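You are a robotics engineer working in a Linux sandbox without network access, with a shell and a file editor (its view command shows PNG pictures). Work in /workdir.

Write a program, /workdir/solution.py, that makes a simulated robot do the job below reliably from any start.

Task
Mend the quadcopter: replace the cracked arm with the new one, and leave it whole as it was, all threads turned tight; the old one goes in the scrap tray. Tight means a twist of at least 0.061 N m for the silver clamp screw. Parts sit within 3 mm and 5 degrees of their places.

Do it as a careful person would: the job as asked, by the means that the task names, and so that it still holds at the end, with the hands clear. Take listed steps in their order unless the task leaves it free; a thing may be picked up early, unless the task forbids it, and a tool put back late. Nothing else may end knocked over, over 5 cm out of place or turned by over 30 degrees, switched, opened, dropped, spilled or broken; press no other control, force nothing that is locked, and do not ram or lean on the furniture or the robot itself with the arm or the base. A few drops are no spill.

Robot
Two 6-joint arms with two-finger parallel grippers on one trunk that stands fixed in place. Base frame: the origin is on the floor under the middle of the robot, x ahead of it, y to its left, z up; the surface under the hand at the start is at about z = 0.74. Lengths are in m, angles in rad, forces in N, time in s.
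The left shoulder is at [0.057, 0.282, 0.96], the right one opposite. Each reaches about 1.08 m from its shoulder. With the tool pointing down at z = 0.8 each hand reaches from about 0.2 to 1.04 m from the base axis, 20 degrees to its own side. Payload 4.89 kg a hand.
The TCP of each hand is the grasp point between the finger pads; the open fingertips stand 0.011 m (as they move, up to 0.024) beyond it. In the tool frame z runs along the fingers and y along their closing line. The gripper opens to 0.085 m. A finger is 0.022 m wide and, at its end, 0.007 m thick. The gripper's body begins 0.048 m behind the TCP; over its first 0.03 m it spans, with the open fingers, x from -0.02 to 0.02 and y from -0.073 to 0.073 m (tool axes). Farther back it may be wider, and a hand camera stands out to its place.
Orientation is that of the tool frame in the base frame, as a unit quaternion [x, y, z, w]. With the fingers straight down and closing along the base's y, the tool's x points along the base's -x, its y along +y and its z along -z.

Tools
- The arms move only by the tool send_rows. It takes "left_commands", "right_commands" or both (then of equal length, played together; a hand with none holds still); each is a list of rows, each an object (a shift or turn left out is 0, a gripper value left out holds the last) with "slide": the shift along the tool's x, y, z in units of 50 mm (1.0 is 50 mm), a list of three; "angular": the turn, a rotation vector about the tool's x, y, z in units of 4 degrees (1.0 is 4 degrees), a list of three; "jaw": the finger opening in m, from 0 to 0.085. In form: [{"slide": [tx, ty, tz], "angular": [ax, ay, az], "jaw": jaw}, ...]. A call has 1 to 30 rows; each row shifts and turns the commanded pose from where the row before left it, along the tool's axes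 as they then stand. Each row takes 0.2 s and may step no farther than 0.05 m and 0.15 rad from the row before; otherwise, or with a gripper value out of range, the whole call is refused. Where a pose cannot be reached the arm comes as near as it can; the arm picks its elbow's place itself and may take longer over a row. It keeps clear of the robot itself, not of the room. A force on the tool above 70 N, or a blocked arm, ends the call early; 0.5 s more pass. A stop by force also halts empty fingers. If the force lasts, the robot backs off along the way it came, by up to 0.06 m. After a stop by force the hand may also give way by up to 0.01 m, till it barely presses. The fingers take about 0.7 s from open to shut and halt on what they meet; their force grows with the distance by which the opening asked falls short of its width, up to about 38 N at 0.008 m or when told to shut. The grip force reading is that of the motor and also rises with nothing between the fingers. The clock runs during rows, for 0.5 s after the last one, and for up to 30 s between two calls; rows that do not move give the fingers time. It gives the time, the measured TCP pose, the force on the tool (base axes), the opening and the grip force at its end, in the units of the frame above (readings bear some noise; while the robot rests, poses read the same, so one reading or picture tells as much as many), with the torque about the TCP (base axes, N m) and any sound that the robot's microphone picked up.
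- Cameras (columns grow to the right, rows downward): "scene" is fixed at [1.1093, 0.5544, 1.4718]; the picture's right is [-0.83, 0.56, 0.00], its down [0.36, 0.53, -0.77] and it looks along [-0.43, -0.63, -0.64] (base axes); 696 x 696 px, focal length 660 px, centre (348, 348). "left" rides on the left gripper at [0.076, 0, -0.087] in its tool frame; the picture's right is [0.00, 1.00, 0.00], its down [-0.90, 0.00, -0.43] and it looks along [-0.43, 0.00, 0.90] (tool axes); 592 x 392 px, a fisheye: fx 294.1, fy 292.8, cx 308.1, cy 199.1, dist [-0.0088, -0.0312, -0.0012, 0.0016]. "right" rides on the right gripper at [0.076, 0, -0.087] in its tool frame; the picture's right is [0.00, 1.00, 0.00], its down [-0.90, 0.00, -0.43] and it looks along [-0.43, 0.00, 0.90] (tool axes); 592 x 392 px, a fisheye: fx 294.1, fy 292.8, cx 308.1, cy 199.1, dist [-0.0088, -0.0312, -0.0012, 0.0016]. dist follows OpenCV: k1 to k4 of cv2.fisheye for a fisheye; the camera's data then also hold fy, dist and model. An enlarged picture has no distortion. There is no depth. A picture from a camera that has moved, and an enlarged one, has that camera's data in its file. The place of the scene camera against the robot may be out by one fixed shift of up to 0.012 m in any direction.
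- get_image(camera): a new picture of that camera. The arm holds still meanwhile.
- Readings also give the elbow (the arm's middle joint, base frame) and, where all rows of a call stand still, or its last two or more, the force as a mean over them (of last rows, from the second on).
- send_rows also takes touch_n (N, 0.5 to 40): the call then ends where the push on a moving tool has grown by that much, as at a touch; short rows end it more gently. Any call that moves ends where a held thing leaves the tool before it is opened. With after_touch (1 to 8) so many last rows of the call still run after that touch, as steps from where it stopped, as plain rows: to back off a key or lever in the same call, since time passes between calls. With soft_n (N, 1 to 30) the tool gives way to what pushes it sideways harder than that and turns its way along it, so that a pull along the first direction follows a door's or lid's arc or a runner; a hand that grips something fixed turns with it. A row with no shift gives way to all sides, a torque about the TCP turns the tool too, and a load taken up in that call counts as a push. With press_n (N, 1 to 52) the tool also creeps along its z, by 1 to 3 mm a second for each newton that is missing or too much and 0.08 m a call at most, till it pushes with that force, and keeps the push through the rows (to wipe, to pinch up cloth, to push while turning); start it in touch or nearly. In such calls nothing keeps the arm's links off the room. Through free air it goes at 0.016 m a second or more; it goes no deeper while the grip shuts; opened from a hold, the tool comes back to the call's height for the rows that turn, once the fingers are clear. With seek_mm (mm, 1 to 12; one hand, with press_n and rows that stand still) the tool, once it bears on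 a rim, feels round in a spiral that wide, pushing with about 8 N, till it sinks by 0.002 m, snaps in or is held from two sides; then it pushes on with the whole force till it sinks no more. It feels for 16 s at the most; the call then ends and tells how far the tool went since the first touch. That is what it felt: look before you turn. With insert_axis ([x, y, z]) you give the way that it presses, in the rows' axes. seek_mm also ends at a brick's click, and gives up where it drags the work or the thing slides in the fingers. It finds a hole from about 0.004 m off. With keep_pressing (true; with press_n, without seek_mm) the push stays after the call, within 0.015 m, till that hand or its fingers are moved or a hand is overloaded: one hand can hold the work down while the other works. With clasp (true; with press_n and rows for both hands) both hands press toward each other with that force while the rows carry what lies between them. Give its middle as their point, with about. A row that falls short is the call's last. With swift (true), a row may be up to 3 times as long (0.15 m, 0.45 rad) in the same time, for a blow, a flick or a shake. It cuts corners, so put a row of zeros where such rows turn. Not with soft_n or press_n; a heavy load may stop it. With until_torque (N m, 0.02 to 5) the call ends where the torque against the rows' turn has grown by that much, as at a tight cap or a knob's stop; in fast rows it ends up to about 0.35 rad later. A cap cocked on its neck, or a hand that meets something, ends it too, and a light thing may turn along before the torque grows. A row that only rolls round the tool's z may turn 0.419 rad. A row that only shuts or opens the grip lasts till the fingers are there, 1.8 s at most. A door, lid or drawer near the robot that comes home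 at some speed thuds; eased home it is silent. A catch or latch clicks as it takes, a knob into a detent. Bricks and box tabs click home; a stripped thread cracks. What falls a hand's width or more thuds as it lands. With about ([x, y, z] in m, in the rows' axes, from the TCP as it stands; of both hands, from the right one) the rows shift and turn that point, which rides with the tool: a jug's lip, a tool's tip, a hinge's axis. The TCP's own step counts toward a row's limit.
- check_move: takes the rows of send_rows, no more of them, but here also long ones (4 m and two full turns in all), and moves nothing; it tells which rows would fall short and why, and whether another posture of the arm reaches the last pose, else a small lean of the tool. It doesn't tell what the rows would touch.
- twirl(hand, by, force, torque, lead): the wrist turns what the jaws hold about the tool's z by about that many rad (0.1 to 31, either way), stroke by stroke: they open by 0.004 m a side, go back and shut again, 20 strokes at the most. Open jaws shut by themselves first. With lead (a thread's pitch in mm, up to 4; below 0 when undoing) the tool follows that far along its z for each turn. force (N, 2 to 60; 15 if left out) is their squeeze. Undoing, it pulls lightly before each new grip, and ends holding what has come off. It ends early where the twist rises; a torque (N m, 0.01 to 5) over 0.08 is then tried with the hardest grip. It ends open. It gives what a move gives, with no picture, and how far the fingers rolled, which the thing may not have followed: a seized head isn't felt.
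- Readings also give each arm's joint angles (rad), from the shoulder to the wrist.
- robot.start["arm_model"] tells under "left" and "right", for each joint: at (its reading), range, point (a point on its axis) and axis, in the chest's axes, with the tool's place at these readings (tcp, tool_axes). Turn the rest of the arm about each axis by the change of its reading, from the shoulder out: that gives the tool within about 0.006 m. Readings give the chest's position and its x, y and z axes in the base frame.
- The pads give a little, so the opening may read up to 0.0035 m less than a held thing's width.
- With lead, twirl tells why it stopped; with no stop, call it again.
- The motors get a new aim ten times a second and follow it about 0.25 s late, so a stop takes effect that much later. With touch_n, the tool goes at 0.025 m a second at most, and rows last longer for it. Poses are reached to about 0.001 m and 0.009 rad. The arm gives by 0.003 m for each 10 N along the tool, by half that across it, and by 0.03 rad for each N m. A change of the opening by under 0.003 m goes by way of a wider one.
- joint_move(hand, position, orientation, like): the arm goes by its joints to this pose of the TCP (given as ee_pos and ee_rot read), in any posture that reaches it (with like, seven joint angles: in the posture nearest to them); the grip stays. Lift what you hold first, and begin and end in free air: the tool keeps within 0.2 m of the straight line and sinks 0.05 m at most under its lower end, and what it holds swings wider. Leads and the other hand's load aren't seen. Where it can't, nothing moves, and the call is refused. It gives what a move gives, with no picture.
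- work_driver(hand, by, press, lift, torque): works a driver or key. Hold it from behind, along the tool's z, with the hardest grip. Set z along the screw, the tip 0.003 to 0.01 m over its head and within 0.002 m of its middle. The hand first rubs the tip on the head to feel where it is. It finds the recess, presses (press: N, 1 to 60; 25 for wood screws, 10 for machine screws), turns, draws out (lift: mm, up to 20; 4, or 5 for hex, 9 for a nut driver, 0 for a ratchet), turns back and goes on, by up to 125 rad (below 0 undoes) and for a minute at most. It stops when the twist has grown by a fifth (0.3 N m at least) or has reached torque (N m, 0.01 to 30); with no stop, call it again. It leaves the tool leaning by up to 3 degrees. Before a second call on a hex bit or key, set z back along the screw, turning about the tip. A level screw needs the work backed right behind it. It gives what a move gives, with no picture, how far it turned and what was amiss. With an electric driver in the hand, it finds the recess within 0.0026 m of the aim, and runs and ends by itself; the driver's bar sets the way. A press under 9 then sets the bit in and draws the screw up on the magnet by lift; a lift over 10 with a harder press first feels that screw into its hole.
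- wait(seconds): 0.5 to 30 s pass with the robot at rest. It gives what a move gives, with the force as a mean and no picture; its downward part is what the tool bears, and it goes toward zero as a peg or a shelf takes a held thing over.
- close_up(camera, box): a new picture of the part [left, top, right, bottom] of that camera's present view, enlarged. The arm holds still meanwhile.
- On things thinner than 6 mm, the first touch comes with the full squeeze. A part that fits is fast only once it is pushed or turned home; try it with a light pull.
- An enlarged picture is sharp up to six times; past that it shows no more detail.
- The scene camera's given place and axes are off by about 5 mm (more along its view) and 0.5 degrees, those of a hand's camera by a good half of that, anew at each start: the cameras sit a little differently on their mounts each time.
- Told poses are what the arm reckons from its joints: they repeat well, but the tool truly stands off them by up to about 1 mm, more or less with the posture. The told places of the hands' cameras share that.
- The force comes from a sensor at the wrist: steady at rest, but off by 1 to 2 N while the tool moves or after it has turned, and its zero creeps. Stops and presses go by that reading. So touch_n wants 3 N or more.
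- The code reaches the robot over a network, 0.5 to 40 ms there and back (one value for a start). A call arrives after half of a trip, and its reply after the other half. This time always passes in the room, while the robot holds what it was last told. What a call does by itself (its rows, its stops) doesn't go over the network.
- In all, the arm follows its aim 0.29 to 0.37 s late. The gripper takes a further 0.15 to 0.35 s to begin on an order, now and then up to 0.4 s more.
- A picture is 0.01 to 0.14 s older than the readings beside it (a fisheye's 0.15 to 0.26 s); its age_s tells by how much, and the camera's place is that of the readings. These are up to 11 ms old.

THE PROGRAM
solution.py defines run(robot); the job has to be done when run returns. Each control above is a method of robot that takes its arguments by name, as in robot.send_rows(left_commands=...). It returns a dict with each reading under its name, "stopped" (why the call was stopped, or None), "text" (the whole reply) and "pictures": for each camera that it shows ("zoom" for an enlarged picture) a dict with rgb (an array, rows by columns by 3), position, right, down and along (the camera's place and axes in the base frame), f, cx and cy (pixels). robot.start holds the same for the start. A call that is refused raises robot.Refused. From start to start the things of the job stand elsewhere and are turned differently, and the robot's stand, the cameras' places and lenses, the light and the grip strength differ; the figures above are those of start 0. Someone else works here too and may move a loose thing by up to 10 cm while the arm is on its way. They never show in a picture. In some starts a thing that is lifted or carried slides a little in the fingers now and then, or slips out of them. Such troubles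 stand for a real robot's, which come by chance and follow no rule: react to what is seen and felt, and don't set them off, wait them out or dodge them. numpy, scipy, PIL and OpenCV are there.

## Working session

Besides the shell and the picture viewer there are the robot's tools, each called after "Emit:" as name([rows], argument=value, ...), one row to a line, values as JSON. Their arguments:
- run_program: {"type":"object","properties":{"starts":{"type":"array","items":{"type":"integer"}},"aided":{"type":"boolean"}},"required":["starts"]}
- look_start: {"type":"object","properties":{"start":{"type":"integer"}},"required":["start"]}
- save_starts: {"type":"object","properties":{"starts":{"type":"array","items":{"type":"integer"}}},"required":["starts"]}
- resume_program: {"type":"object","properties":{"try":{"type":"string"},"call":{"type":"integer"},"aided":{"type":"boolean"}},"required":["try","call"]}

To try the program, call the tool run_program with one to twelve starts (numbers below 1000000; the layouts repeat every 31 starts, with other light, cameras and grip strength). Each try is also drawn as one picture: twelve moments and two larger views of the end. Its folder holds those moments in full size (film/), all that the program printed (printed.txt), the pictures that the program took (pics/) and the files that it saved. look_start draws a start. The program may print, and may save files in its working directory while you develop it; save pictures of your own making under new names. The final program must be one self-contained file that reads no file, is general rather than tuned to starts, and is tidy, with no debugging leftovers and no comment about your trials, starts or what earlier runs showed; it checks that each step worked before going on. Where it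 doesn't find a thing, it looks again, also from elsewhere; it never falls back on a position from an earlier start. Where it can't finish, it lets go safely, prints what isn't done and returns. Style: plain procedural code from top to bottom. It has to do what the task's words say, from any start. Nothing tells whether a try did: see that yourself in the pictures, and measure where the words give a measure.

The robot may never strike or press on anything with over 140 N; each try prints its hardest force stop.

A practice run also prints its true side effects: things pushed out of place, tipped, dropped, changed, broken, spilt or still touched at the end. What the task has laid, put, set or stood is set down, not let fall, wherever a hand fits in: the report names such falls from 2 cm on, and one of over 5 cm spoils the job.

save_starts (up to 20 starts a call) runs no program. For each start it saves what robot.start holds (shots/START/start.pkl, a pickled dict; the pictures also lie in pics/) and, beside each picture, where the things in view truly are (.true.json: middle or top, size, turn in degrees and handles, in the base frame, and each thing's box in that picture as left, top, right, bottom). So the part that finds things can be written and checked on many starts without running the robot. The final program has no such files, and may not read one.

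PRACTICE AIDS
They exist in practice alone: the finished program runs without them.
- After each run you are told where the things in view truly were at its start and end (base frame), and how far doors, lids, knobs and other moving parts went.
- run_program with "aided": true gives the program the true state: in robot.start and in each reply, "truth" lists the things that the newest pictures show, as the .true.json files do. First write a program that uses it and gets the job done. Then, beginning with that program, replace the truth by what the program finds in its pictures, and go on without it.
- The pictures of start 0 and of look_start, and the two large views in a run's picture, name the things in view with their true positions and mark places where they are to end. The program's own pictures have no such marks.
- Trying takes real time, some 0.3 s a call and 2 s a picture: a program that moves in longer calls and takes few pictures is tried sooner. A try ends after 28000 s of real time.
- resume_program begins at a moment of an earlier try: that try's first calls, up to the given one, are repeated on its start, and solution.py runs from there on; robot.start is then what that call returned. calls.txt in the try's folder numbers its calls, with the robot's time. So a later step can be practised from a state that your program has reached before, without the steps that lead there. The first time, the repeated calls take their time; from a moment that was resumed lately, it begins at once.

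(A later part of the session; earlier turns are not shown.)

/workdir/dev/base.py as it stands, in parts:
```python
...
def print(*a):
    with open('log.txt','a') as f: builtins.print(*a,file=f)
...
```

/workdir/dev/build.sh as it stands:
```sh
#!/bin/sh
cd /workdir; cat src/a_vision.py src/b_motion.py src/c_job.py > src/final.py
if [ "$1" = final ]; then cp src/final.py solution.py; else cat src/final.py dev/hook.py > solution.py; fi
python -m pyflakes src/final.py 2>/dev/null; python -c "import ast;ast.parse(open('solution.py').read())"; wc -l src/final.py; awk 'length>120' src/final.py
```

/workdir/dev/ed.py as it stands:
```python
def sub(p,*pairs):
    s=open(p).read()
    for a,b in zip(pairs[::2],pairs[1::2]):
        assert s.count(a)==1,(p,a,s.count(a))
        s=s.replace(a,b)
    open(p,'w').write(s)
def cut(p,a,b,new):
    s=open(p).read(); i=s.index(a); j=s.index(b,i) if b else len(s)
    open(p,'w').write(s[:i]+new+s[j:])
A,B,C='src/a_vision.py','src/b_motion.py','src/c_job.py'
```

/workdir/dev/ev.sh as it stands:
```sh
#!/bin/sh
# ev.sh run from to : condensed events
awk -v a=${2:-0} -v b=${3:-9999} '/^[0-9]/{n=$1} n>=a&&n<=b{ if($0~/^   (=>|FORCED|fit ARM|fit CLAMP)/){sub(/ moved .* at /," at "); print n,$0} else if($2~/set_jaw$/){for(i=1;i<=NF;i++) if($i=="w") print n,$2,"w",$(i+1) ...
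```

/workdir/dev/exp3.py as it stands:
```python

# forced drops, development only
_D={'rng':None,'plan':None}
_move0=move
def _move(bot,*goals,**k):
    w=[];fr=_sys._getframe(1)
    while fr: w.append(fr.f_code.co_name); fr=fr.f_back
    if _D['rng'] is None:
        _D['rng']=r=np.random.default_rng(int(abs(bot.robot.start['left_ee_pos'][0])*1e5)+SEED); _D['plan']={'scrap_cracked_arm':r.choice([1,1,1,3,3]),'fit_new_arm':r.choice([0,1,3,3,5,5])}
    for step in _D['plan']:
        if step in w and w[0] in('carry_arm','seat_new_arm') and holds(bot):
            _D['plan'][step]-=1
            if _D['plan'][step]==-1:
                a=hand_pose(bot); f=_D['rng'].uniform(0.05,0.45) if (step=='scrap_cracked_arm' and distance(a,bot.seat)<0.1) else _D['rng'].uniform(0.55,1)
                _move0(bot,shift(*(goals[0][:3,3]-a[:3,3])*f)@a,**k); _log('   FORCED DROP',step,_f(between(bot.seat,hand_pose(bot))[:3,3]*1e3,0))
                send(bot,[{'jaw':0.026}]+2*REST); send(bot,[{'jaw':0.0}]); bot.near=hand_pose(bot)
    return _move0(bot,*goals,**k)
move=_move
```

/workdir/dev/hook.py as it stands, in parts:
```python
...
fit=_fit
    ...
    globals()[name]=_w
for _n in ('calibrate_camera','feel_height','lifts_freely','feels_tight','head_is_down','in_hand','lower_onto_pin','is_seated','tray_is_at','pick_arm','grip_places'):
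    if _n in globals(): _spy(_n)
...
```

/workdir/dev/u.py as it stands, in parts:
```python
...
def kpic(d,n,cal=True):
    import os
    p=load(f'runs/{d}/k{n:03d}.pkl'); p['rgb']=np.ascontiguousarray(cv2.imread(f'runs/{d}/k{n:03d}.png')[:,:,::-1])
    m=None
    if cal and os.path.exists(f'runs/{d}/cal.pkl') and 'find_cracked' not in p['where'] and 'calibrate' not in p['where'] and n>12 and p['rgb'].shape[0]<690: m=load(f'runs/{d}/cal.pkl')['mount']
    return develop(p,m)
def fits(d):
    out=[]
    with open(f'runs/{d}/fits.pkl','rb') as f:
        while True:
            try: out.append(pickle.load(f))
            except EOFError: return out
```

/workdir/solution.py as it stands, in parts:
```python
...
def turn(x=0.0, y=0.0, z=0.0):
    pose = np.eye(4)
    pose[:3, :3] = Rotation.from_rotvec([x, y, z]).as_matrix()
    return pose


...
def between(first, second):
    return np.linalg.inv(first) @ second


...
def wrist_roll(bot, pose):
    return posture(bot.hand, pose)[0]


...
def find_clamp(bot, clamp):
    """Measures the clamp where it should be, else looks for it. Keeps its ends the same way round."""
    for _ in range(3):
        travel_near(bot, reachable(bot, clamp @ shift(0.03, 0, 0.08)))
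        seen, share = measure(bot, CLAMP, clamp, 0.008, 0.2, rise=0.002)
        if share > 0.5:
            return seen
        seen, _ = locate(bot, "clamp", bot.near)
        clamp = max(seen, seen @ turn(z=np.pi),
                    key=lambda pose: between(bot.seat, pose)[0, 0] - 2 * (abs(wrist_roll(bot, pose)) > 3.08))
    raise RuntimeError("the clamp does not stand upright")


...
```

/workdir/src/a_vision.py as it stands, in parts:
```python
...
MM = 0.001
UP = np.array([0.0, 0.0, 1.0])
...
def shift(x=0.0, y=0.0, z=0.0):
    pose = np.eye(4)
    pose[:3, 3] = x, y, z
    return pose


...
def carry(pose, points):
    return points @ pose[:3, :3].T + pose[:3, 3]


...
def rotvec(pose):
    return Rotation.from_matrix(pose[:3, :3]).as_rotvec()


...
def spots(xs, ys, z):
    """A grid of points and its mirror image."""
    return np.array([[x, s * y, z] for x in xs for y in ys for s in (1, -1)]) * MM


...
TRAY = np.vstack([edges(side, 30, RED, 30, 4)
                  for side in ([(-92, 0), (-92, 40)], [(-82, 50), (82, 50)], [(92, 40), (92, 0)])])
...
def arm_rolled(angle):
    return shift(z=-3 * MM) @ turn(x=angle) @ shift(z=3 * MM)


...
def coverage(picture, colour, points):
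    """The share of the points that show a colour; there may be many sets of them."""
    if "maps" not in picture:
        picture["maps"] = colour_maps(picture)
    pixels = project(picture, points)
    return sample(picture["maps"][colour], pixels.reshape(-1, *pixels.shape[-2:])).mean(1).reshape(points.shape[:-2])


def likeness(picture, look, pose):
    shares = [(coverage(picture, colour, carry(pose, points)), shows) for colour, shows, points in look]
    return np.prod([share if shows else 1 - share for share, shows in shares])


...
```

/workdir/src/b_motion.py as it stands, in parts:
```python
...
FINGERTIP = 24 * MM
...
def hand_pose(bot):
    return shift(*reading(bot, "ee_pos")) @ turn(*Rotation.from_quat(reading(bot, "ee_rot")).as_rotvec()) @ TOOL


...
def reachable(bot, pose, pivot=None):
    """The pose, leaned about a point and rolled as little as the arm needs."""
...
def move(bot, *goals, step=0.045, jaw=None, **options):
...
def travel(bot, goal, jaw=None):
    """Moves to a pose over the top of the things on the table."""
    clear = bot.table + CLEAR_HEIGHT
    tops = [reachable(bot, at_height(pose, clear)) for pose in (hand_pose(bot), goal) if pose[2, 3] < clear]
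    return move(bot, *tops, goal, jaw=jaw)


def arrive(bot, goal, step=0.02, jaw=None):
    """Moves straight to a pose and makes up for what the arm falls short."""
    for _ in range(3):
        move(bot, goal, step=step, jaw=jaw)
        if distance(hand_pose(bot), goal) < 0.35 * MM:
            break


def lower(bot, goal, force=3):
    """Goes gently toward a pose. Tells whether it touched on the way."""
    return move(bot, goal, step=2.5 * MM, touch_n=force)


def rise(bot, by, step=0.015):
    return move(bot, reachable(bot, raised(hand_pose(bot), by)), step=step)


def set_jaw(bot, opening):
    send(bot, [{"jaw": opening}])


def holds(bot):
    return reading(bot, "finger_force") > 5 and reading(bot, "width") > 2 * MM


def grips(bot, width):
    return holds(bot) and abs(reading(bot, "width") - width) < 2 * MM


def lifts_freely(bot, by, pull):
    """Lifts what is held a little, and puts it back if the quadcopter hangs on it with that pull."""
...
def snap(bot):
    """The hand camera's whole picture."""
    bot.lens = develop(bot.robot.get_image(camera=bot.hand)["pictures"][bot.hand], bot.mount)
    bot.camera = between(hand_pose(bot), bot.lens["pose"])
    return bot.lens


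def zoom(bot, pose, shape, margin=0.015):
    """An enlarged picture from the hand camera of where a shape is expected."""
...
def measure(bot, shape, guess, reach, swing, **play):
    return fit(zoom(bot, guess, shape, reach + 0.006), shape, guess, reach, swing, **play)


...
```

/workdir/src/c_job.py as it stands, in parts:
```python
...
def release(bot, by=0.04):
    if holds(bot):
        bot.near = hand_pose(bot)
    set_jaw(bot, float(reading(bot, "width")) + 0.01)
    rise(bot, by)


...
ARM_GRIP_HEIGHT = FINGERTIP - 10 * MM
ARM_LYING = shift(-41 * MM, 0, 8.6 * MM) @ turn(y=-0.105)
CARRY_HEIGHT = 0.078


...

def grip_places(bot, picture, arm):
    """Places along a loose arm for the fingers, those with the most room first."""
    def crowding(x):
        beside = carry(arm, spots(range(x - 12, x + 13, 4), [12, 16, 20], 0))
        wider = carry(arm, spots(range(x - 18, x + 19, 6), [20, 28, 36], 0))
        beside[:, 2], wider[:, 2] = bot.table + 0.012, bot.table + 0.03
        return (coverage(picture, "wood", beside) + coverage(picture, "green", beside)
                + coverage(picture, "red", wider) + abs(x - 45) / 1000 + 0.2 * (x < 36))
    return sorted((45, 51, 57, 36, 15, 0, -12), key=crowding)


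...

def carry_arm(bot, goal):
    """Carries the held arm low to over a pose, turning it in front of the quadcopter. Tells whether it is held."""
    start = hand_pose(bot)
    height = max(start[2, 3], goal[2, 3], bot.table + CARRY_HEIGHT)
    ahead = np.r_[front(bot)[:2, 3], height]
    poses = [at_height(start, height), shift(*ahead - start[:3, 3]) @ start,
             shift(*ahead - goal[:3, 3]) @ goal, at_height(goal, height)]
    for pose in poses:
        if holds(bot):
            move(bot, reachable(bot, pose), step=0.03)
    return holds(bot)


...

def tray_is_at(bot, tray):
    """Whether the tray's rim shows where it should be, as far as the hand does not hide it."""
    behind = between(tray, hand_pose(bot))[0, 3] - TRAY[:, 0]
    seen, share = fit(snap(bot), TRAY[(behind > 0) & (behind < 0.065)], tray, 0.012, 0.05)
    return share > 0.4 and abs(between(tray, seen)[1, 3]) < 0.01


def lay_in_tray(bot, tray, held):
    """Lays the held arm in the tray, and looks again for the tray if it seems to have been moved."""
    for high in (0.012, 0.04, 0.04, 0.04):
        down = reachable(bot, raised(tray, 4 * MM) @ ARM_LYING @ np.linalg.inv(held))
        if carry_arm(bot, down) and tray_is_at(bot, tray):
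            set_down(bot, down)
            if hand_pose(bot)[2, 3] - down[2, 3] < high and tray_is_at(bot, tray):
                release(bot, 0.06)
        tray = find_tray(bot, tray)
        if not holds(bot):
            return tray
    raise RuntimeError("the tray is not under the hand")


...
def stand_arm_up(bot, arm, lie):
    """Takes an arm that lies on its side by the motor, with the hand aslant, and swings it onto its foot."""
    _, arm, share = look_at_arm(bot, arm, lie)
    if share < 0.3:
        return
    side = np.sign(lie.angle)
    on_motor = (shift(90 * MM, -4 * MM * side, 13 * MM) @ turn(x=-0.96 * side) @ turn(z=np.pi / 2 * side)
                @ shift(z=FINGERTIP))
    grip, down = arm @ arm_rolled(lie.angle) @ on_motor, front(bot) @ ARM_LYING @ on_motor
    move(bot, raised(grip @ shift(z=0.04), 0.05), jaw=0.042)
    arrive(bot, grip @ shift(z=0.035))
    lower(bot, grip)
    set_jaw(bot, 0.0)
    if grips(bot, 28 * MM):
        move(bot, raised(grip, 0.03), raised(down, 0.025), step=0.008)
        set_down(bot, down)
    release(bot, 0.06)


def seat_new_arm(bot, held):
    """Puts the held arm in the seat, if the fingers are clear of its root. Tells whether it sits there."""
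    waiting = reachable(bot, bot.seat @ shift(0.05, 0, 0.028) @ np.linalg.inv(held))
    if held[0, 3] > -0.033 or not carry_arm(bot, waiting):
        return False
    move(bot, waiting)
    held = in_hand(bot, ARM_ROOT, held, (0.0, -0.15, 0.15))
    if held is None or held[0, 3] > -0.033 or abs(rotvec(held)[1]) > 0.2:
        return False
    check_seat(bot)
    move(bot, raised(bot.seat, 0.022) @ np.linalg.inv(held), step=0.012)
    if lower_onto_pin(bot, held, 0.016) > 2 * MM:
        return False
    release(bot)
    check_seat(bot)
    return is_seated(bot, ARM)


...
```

```bash
cd /workdir; python - <<'E'
import sys; sys.path.insert(0,'dev')
from ed import *
sub(C,'''        clamp = max(seen, seen @ turn(z=np.pi),
                    key=lambda pose: between(bot.seat, pose)[0, 0] - 2 * (abs(wrist_roll(bot, pose)) > 3.08))
''','''        clamp = seen if between(bot.seat, seen)[0, 0] > 0 else seen @ turn(z=np.pi)
''')
sub('dev/exp3.py',"'fit_new_arm':r.choice([0,1,3,3,5,5])}","'fit_new_arm':r.choice([0,1,3,3,5,5]),'set_clamp_aside':r.choice([0,1,99,99,99]),'put_clamp_back':r.choice([0,1,99,99,99])}",
"in('carry_arm','seat_new_arm')","in('carry_arm','seat_new_arm','carry_clamp')",
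"                _move0(bot,shift","                if step=='put_clamp_back': f=_D['rng'].choice([0.3,1])\n                _move0(bot,shift")
E
dev/build.sh; (echo "SEED=1"; cat dev/exp3.py) >> solution.py; W=125 dev/ev.sh 014_start12 130 300 | grep -v "fit ARM" | head -40; grep -B4 "lifts_freely False" runs/014_start{6,16,21}/log.txt | grep "lifts_freely t" | cut -c14-130
```

```text
1095 src/final.py
153 => pick_arm None 
163 => grip_places [45, 57, 36, 51, -12, 15, 0] 
211 => pick_arm None 
221 => grip_places [45, 36, 51, 57, 15, -12, 0] 
240 scrap_cracked_arm/pick_arm/set_jaw w 15.9
242 => lifts_freely True 
243 => pick_arm [-57.0 0.0 -14.0] [0.0 -0.2 0.0] 
248 => tray_is_at True 
250 => tray_is_at True 
251 scrap_cracked_arm/release/set_jaw w 25.9
264 => grip_places [45, 51, 36, 15, 0, -12, 57] 
271 fit_new_arm/pick_arm/set_jaw w 7.3
273 => lifts_freely True 
274 => pick_arm [-44.7 0.0 -14.7] [0.0 -0.1 0.0] 
278 FORCED DROP fit_new_arm [198 0 54]
294 fit_new_arm/stand_arm_up/set_jaw w 28.1
297 stand_arm_up/release/set_jaw w 38.1
t6/log.txt-34 undo_screws/undo_screw/lifts_freely t 80.1 p [881.4 125.9 801.3] F [6.6 -4.5 14.1] Tz -0.08 w 8.0 g 35.
t6/log.txt-35 undo_screws/undo_screw/lifts_freely t 82.6 p [881.0 126.0 804.2] F [6.7 -4.0 12.2] Tz -0.07 w 8.0 g 34.
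t6/log.txt-36 undo_screws/undo_screw/lifts_freely t 84.0 p [881.7 125.8 801.2] F [7.1 -4.9 12.7] Tz -0.07 w 8.0 g 34.
t6/log.txt-74 set_clamp_aside/lifts_freely t 179.1 p [894.8 126.2 792.2] F [0.7 0.3 2.1] Tz 0.0 w 16.0 g 34.7 j6 -2.9
t6/log.txt-75 set_clamp_aside/lifts_freely t 181.7 p [894.6 126.2 798.8] F [0.0 -1.0 -2.7] Tz -0.05 w 16.0 g 34.2 j6 
t6/log.txt-76 set_clamp_aside/lifts_freely t 183.6 p [895.0 126.3 793.2] F [0.4 -0.9 0.3] Tz 0.0 w 16.0 g 34.6 j6 -2.
t6/log.txt-112 set_clamp_aside/lifts_freely t 253.6 p [893.8 126.1 791.8] F [-1.2 -0.6 0.6] Tz 0.0 w 16.0 g 35.2 j6 -
t6/log.txt-113 set_clamp_aside/lifts_freely t 256.4 p [894.2 126.1 798.4] F [-1.0 -0.5 -3.4] Tz -0.04 w 16.0 g 34.5 j
t6/log.txt-114 set_clamp_aside/lifts_freely t 258.3 p [893.5 125.8 792.9] F [0.1 -0.5 -0.2] Tz 0.0 w 16.0 g 35.1 j6 -
t16/log.txt-35 undo_screws/undo_screw/lifts_freely t 78.8 p [811.7 53.7 802.3] F [-2.3 -3.9 -1.0] Tz -0.2 w 7.0 g 43.
t16/log.txt-36 undo_screws/undo_screw/lifts_freely t 81.3 p [811.7 53.8 806.2] F [-2.2 -4.1 -4.0] Tz -0.19 w 7.0 g 43
t16/log.txt-37 undo_screws/undo_screw/lifts_freely t 82.8 p [811.7 53.9 802.6] F [-2.5 -3.7 -3.4] Tz -0.2 w 7.0 g 42.
t16/log.txt-117 scrap_cracked_arm/pick_arm/lifts_freely t 253.4 p [714.2 50.6 770.8] F [0.6 0.0 2.5] Tz 0.03 w 6.6 g 
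t16/log.txt-118 scrap_cracked_arm/pick_arm/lifts_freely t 256.3 p [714.1 50.9 777.6] F [-0.3 -0.3 -1.1] Tz -0.02 w 6.
t16/log.txt-119 scrap_cracked_arm/pick_arm/lifts_freely t 258.1 p [713.9 50.8 771.2] F [-0.3 0.0 -0.2] Tz 0.01 w 6.6 
t21/log.txt-110 scrap_cracked_arm/pick_arm/lifts_freely t 241.4 p [789.2 130.5 770.6] F [1.0 3.7 3.1] Tz 0.34 w 7.2 g
t21/log.txt-111 scrap_cracked_arm/pick_arm/lifts_freely t 244.1 p [788.5 130.9 776.4] F [0.5 3.7 -1.4] Tz 0.25 w 7.2 
t21/log.txt-112 scrap_cracked_arm/pick_arm/lifts_freely t 245.8 p [789.9 130.4 771.1] F [-0.4 3.6 0.1] Tz 0.27 w 7.2 
```

```bash
cd /workdir; awk '/^[0-9]/{n=$1} n>=18&&n<=42' runs/014_start6/log.txt | grep -v PIC | sed 's/undo_screws.//;s/undo_screw.//' | cut -c1-125; awk '/^[0-9]/{n=$1} n>=143&&n<=172' runs/014_start12/log.txt | grep -v PIC | sed 's/scrap_cracked_arm.//' | cut -c1-150 | grep -v "arrive\|search"
```

```text
18 find_cracked_arm/feel_height/rise t 27.1 p [881.9 125.5 823.3] F [0.0 -0.4 -0.5] Tz -0.01 w 3.2 g 0.1 j6 -2.953  
   => feel_height True mount [0.1 1.5 1.9] [-0.02 -0.07 -0.07] seat [894.4 125.5 763.7]
19 straddle/look_at_clamp/travel_near t 28.4 p [864.1 125.1 829.3] F [-0.1 -0.6 -0.8] Tz 0.0 w 3.2 g 0.1 j6 -2.95  
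   fit mixed share 0.92 moved [0.3 -0.1 -0.0] [-0.0 0.0 -0.1] at [894.1 125.6 763.7] ERR [0.9 -0.6 -0.3] [-0.0 0.0 -0.1]
21 straddle/arrive t 31.6 p [881.5 125.6 817.5] F [4.6 -3.7 9.7] Tz -0.07 w 13.2 g 0.0 j6 0.005  
22 straddle/arrive t 32.8 p [881.3 125.6 817.6] F [4.5 -3.2 9.7] Tz -0.03 w 13.2 g 0.0 j6 -0.003  
23 straddle/lower t 35.5 p [881.0 125.5 800.4] F [0.9 0.3 0.2] Tz 0.0 w 13.2 g 0.0 j6 -0.003 {'touch_n': 3} 
24 stroke t 37.7 p [881.2 125.7 799.7] F [-4.9 4.0 -11.0] Tz 0.04 w 13.2 g 0.0 j6 -2.845  
25 stroke t 42.4 p [880.9 125.5 800.8] F [5.4 -3.6 12.8] Tz -0.08 w 7.3 g 34.6 j6 2.848  
26 stroke t 46.6 p [880.9 125.9 800.4] F [-4.7 2.5 -9.8] Tz 0.05 w 13.2 g 0.0 j6 -2.848  
27 stroke t 51.1 p [881.1 125.5 801.1] F [6.4 -4.4 13.0] Tz -0.07 w 8.0 g 34.4 j6 2.847  
28 stroke t 55.1 p [881.0 125.3 801.2] F [-4.1 3.8 -10.1] Tz 0.04 w 14.0 g 0.0 j6 -2.852  
29 stroke t 59.6 p [881.6 125.9 801.7] F [6.1 -3.8 15.5] Tz -0.07 w 7.3 g 34.7 j6 2.854  
30 stroke t 63.8 p [881.5 125.9 801.1] F [-4.4 3.3 -10.3] Tz 0.02 w 13.2 g 0.2 j6 -2.857  
31 stroke t 69.3 p [881.3 125.8 800.6] F [6.1 -4.2 12.3] Tz -0.06 w 8.0 g 34.9 j6 2.852  
32 stroke t 73.4 p [880.9 125.6 802.1] F [-4.2 3.0 -9.6] Tz 0.04 w 13.2 g 0.0 j6 -2.852  
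33 stroke t 78.7 p [881.4 125.9 801.3] F [6.3 -4.2 13.6] Tz -0.08 w 8.0 g 34.8 j6 2.847  
34 lifts_freely t 80.1 p [881.4 125.9 801.3] F [6.6 -4.5 14.1] Tz -0.08 w 8.0 g 35.2 j6 2.847  
35 lifts_freely t 82.6 p [881.0 126.0 804.2] F [6.7 -4.0 12.2] Tz -0.07 w 8.0 g 34.4 j6 2.847  
36 lifts_freely t 84.0 p [881.7 125.8 801.2] F [7.1 -4.9 12.7] Tz -0.07 w 8.0 g 34.8 j6 2.847  
   => lifts_freely False 
37 stroke t 88.1 p [881.8 125.7 801.7] F [-4.3 3.3 -10.2] Tz 0.03 w 13.5 g 0.0 j6 -2.852  
38 stroke t 92.5 p [881.2 125.5 801.3] F [6.8 -4.0 12.5] Tz -0.05 w 8.0 g 35.5 j6 2.852  
39 lifts_freely t 94.0 p [881.2 125.6 801.3] F [6.7 -4.4 12.4] Tz -0.04 w 8.0 g 34.5 j6 2.85  
40 lifts_freely t 96.4 p [881.3 125.5 805.3] F [6.6 -3.2 11.8] Tz -0.07 w 8.0 g 35.1 j6 2.85  
   => lifts_freely True 
41 rise t 97.6 p [881.4 125.7 802.5] F [6.4 -3.5 12.1] Tz -0.06 w 8.0 g 34.5 j6 2.85  
42 leave_screw/set_jaw t 99.3 p [881.4 125.7 802.5] F [7.0 -3.7 12.3] Tz -0.06 w 13.2 g 0.1 j6 2.85  
143 pick_arm/lower t 275.2 p [701.2 -159.9 788.5] F [0.9 0.3 1.1] Tz 0.02 w 24.0 g 0.1 j6 1.274 {'touch_n': 3} ['stopped in row 7 (left hand): the for
144 pick_arm/rise t 276.4 p [701.1 -159.9 788.6] F [0.4 0.1 -0.6] Tz -0.01 w 24.0 g 0.0 j6 1.283  
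145 pick_arm t 277.7 p [700.1 -161.0 804.9] F [-0.2 0.0 -0.6] Tz -0.03 w 24.0 g 0.1 j6 1.285  
146 pick_arm t 279.3 p [687.8 -170.8 802.6] F [1.5 -0.2 0.2] Tz 0.02 w 24.0 g 0.0 j6 1.302 {'touch_n': 8} 
   fit ARM share 0.69 moved [-0.5 -0.1 0.4] [0.0 0.2 0.0] at [692.0 -167.3 749.7] ERR [0.6 0.6 0.9] [0.2 0.6 -0.2]
151 pick_arm/lower t 285.1 p [688.6 -169.9 788.5] F [-0.7 0.0 1.1] Tz -0.01 w 24.0 g 0.0 j6 1.299 {'touch_n': 3} ['stopped in row 7 (left hand): the f
152 pick_arm/rise t 286.4 p [688.6 -170.0 788.5] F [-0.6 0.4 0.6] Tz -0.01 w 24.0 g 0.0 j6 1.299  
153 pick_arm t 287.6 p [687.8 -170.2 804.3] F [-0.1 -0.1 -0.3] Tz -0.03 w 24.0 g 0.0 j6 1.293  
   => pick_arm None 
154 locate/survey/travel t 290.8 p [732.4 -156.7 1064.6] F [-2.0 2.9 -0.5] Tz -0.03 w 24.0 g 0.1 j6 0.003  
   fit TRAY share 0.66 moved [0.4 -0.3 0.0] [0.0 -0.0 0.0] at [781.4 -187.5 740.1] ERR [-1.8 -1.8 0.1] [-0.0 -0.0 -180.0]
   fit TRAY share 0.66 moved [-0.4 0.3 0.0] [-0.0 0.0 0.0] at [781.4 -187.5 740.1] ERR [-1.8 -1.8 0.1] [-0.0 0.0 0.0]
157 locate/survey/travel t 293.2 p [678.5 -155.4 1069.5] F [-2.5 3.3 -1.1] Tz 0.0 w 24.0 g 0.0 j6 0.0  
   fit ARM48 share 0.48 moved [-0.7 -1.8 -5.7] [0.7 1.3 -2.1] at [692.3 -164.2 747.3] ERR [2.5 2.9 -1.7] [0.7 4.5 -1.2]
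   fit ARM48 share 0.46 moved [2.0 -6.6 10.4] [-0.5 0.3 -1.8] at [732.0 -131.0 766.1] ERR [56.0 3.6 11.5] [4.4 -0.8 179.1]
   fit ARM share 0.81 moved [-0.5 -3.3 -1.1] [0.4 -3.6 2.9] at [692.6 -165.3 752.0] ERR [2.7 1.8 3.0] [0.1 -0.5 -0.1]
   fit ARM share 0.61 moved [1.1 0.9 1.3] [-0.3 -2.4 1.5] at [734.2 -132.0 757.1] ERR [56.1 1.5 2.4] [8.6 -0.2 178.3]
   fit ARM-48 share 0.52 moved [-0.5 4.3 6.6] [1.2 -1.2 2.3] at [690.3 -164.9 759.7] ERR [1.9 3.6 10.8] [1.0 1.9 -0.7]
   fit ARM-48 share 0.37 moved [-0.6 2.0 -1.8] [-0.7 0.9 2.4] at [733.8 -130.5 754.0] ERR [56.5 2.9 -0.6] [3.5 -0.8 179.4]
162 pick_arm/look_at_arm/travel t 299.4 p [745.1 -122.7 860.5] F [-0.4 -0.1 0.5] Tz 0.0 w 24.0 g 0.0 j6 1.223  
   fit ARM share 0.69 moved [-1.7 -1.0 -2.9] [-0.2 -0.2 -0.2] at [692.2 -166.9 748.9] ERR [1.0 0.8 0.1] [-0.1 -0.7 -0.3]
   => grip_places [45, 57, 36, 51, -12, 15, 0] 
164 pick_arm t 303.1 p [722.6 -143.2 807.4] F [0.0 -0.1 -0.2] Tz 0.0 w 24.0 g 0.0 j6 1.258 {'touch_n': 8} 
   fit ARM share 0.69 moved [0.2 -0.3 0.2] [0.2 0.5 0.0] at [692.5 -167.0 749.1] ERR [1.2 0.5 0.2] [0.1 -0.2 -0.3]
169 pick_arm/lower t 309.4 p [724.3 -141.0 788.3] F [-0.1 0.2 -0.4] Tz -0.01 w 24.0 g 0.0 j6 1.253 {'touch_n': 3} ['stopped in row 9 (left hand): the 
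170 pick_arm/rise t 310.6 p [724.3 -141.0 788.3] F [0.1 0.2 -0.6] Tz -0.01 w 24.0 g 0.1 j6 1.253  
171 pick_arm t 311.8 p [722.8 -143.6 808.0] F [0.4 0.9 -0.8] Tz -0.01 w 24.0 g 0.0 j6 1.248  
172 pick_arm t 313.4 p [732.3 -134.6 808.8] F [-0.1 -0.9 -0.3] Tz 0.02 w 24.0 g 0.0 j6 1.241 {'touch_n': 8} 
```

```bash
cd /workdir; grep PIC runs/014_start6/log.txt | head -24 | tail -15 | awk '{printf "%s ",$1; for(i=1;i<=NF;i++) if($i~/^sil/) printf "%s %s ", $i,$(i+2); print ""}' | tr '\n' ';'; echo; grep "lifts_freely" runs/014_start6/log.txt | head -40 | awk '/=>/{print $3; next}{printf "%s z%s F%s | ",$1,$8,$12}'
```

```text
45 sil[907 766]/-135/0 sil[881 770]/18/0 ;66 sil[908 770]/54/0 sil[882 770]/18/0 ;68 sil[908 770]/54/0 sil[882 770]/18/0 ;80 sil[908 770]/55/0 sil[882 770]/18/0 ;93 sil[908 770]/55/0 sil[882 770]/-107/0 ;106 sil[908 770]/21/0 sil[882 770]/-106/0 ;118 sil[907 770]/21/0 sil[882 770]/-106/0 ;131 sil[908 770]/21/0 sil[882 770]/144/0 ;144 sil[908 770]/-11/0 sil[882 770]/144/0 ;157 sil[908 759]/-8/0 sil[882 759]/147/0 ;159 sil[908 759]/-8/0 sil[882 759]/147/0 ;160 sil[908 759]/-8/0 sil[882 759]/147/0 ;162 sil[908 759]/-8/0 sil[882 759]/147/0 ;180 sil[908 759]/-8/0 sil[882 759]/147/0 ;181 sil[908 759]/-8/0 sil[882 759]/147/0 ;
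34 z801.3] F14.1] | 35 z804.2] F12.2] | 36 z801.2] F12.7] | False
39 z801.3] F12.4] | 40 z805.3] F11.8] | True
60 z801.8] F12.3] | 61 z805.7] F11.6] | True
74 z792.2] F2.1] | 75 z798.8] F-2.7] | 76 z793.2] F0.3] | False
87 z801.0] F11.7] | 88 z804.7] F11.2] | True
100 z800.2] F11.2] | 101 z804.3] F10.4] | True
112 z791.8] F0.6] | 113 z798.4] F-3.4] | 114 z792.9] F-0.2] | False
125 z800.6] F12.4] | 126 z804.1] F12.4] | True
138 z800.7] F11.3] | 139 z804.5] F11.4] | True
150 z792.2] F0.7] | 151 z799.9] F0.8] | True
168 z778.0] F-0.2] | 169 z785.5] F-1.3] | True
170 z785.5] F-1.8] | 171 z796.0] F-1.4] | True
205 z765.2] F-0.7] | 
```

```bash
cd /workdir; python - <<'E'
import sys; sys.path.insert(0,'dev')
from ed import *
cut(C,'def grip_places','def carry_arm','''def arm_grips(bot, picture, arm, lie):
    """Poses and openings of the hand for a loose arm: across its plate where there is room, else at an end."""
    def crowding(x):
        beside = carry(arm, spots(range(x - 12, x + 13, 4), [12, 16, 20], 0))
        wider = carry(arm, spots(range(x - 18, x + 19, 6), [20, 28, 36], 0))
        beside[:, 2], wider[:, 2] = bot.table + 0.012, bot.table + 0.03
        return (coverage(picture, "wood", beside) + coverage(picture, "green", beside)
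                + coverage(picture, "red", wider) + abs(x - 45) / 1000)

    def across(x):
        return shift(x * MM, 0, ARM_GRIP_HEIGHT), 0.028 if lie.angle else 0.024

    first = min((36, 45, 51, 57), key=crowding)
    motor = shift(*carry(arm_rolled(lie.angle), np.array([0.09, 0, 0.014])) + (FINGERTIP - 0.008) * UP)
    motor = min(motor @ turn(z=np.pi / 2), motor @ turn(z=-np.pi / 2), key=lambda at: abs(wrist_roll(bot, arm @ at)))
    return [across(first), across(57 if first < 50 else 36), (motor, MOTOR_OPENING), across(-10)]


def look_at_arm(bot, arm, lie):
    travel(bot, reachable(bot, arm @ shift(0.08, 0, 0.1)), jaw=0.024)
    picture = zoom(bot, arm, lie.shape)
    return (picture, *fit(picture, lie.shape, arm, 0.01, 0.08, **lie.play))


def pick_arm(bot, arm, lie):
    """Picks up a loose arm. Gives how it sits in the hand, or None if the fingers did not get it."""
    bot.near = arm
    picture, arm, share = look_at_arm(bot, arm, lie)
    if share * likeness(picture, lie.look, arm) < 0.02:
        return None
    for along, opening in arm_grips(bot, picture, arm, lie):
        move(bot, reachable(bot, arm @ along) @ shift(z=0.075), jaw=opening)
        move(bot, reachable(bot, arm @ along) @ shift(z=0.04), step=0.02, touch_n=8)
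        arm, share = measure(bot, lie.shape, arm, 0.005, 0.04, **lie.play)
        if share < (0.15 if lie.angle else 0.35):
            break
        grip = reachable(bot, arm @ along)
        arrive(bot, grip @ shift(z=0.036))
        if lower(bot, grip):
            rise(bot, 0.5 * MM)
        if between(grip, hand_pose(bot))[2, 3] < 6 * MM:
            set_jaw(bot, 0.0)
            held = between(hand_pose(bot), arm)
            if holds(bot) and lifts_freely(bot, 8 * MM, 4.5):
                rise(bot, 0.02 if between(bot.seat, grip)[0, 3] > 0.03 else 0.07, step=0.006)
                return held
            release(bot)
            break
        move(bot, grip @ shift(z=0.075), step=0.02)
    return None


''')
sub(C,'CARRY_HEIGHT = 0.078\n','MOTOR_WIDTH = 28 * MM\nMOTOR_OPENING = 42 * MM\nCARRY_HEIGHT = 0.078\n','jaw=0.042','jaw=MOTOR_OPENING','grips(bot, 28 * MM)','grips(bot, MOTOR_WIDTH)',
'''    waiting = reachable(bot, bot.seat @ shift(0.05, 0, 0.028) @ np.linalg.inv(held))
''','''    held = shift(held[0, 3], 0, held[2, 3]) @ turn(y=rotvec(held)[1])
    waiting = reachable(bot, bot.seat @ shift(0.05, 0, 0.028) @ np.linalg.inv(held))
''',
'''    behind = between(tray, hand_pose(bot))[0, 3] - TRAY[:, 0]
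    seen, share = fit(snap(bot), TRAY[(behind > 0) & (behind < 0.065)], tray, 0.012, 0.05)
''','''    ahead = carry(between(hand_pose(bot), tray), TRAY[:, :3])[:, 0]
    seen, share = fit(snap(bot), TRAY[(ahead < 0) & (ahead > -0.065)], tray, 0.012, 0.05)
''')
sub('dev/hook.py',",'grip_places')",")")
from u import *
TOOL=np.diag([-1.,1,-1,1]); R=[]
for d in sorted(glob.glob('runs/01[14]_*')):
    d=d[5:]
    for f in fits(d):
        if 'tray_is_at' in (f['where'] or ''):
            p=kpic(d,f['id']); tray=f['guess']; cam=between(tray,p['pose'])[0,3]; ahead=TRAY[:,0]-cam-0.076; sh=TRAY[(ahead<0)&(ahead>-0.065)]
            R.append([fit(p,sh,tray@shift(0,dy),0.012,0.05)[1] for dy in (0,0.025,-0.05,0.08)])
R=np.array(R); print(len(R),np.sort(R[:,0])[:8],R[:,1:].max(0))
E
```

```text
76 [0.38 0.44 0.5  0.5  0.5  0.5  0.56 0.59] [0.79 0.5  0.47]
```

```bash
cd /workdir; python - <<'E'
import sys; sys.path.insert(0,'dev')
from ed import *
from u import *
R=[]
for d in sorted(glob.glob('runs/01[14]_*')):
    d=d[5:]
    for f in fits(d):
        if 'tray_is_at' in (f['where'] or ''):
            p=kpic(d,f['id']); tray=f['guess']; cam=between(tray,p['pose'])[0,3]; rim=TRAY[:,:3]-0.009*TRAY[:,3:6]; ahead=rim[:,0]-cam-0.076; sh=rim[(ahead<0)&(ahead>-0.06)]
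            R.append([coverage(p,'red',carry(tray@shift(0,dy),sh)) for dy in (0,0.02,-0.05,0.08)])
R=np.array(R); print(len(R),np.sort(R[:,0])[:12],R[:,1:].max(0))
cut(C,'def tray_is_at','def lay_in_tray','''def tray_is_at(bot, tray):
    """Whether the tray shows just inside where its rim should be, as far as the hand does not hide that."""
    rim = carry(tray, TRAY[:, :3] - 0.009 * TRAY[:, 3:6])
    ahead = carry(np.linalg.inv(hand_pose(bot)), rim)[:, 0]
    return coverage(snap(bot), "red", rim[(ahead < 0) & (ahead > -0.06)]) > 0.7


''')
E
```

```text
76 [0.58 0.58 0.6  0.6  0.61 0.63 0.65 0.79 0.79 0.8  0.82 0.84] [0.79 0.52 0.51]
```

```bash
cd /workdir; python - <<'E'
import sys; sys.path.insert(0,'dev')
from ed import *
from u import *
R=[]
for d in sorted(glob.glob('runs/01[14]_*')):
    d=d[5:]
    for f in fits(d):
        if 'tray_is_at' in (f['where'] or ''):
            p=kpic(d,f['id']); tray=f['guess']; cam=between(tray,p['pose'])[0,3]; rim=TRAY[:,:3]-0.009*TRAY[:,3:6]; ahead=rim[:,0]-cam-0.076; sh=rim[(ahead<-0.018)&(ahead>-0.06)]
            R.append([coverage(p,'red',carry(tray@shift(0,dy),sh)) for dy in (0,0.02,-0.05,0.08)])
R=np.array(R); print(len(R),np.sort(R[:,0])[:12],R[:,1:].max(0))
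sub(C,'(ahead < 0) & (ahead > -0.06)','(ahead < -0.018) & (ahead > -0.06)')
E
dev/build.sh; (echo "SEED=1"; cat dev/exp3.py) >> solution.py
```

```text
1105 src/final.pyTraceback (most recent call last):
  File "<stdin>", line 10, in <module>
  File "/workdir/src/a_vision.py", line 211, in coverage
    return sample(picture["maps"][colour], pixels.reshape(-1, *pixels.shape[-2:])).mean(1).reshape(points.shape[:-2])
                                           ~~~~~~~~~~~~~~^^^^^^^^^^^^^^^^^^^^^^^^
ValueError: cannot reshape array of size 0 into shape (0,2)
```

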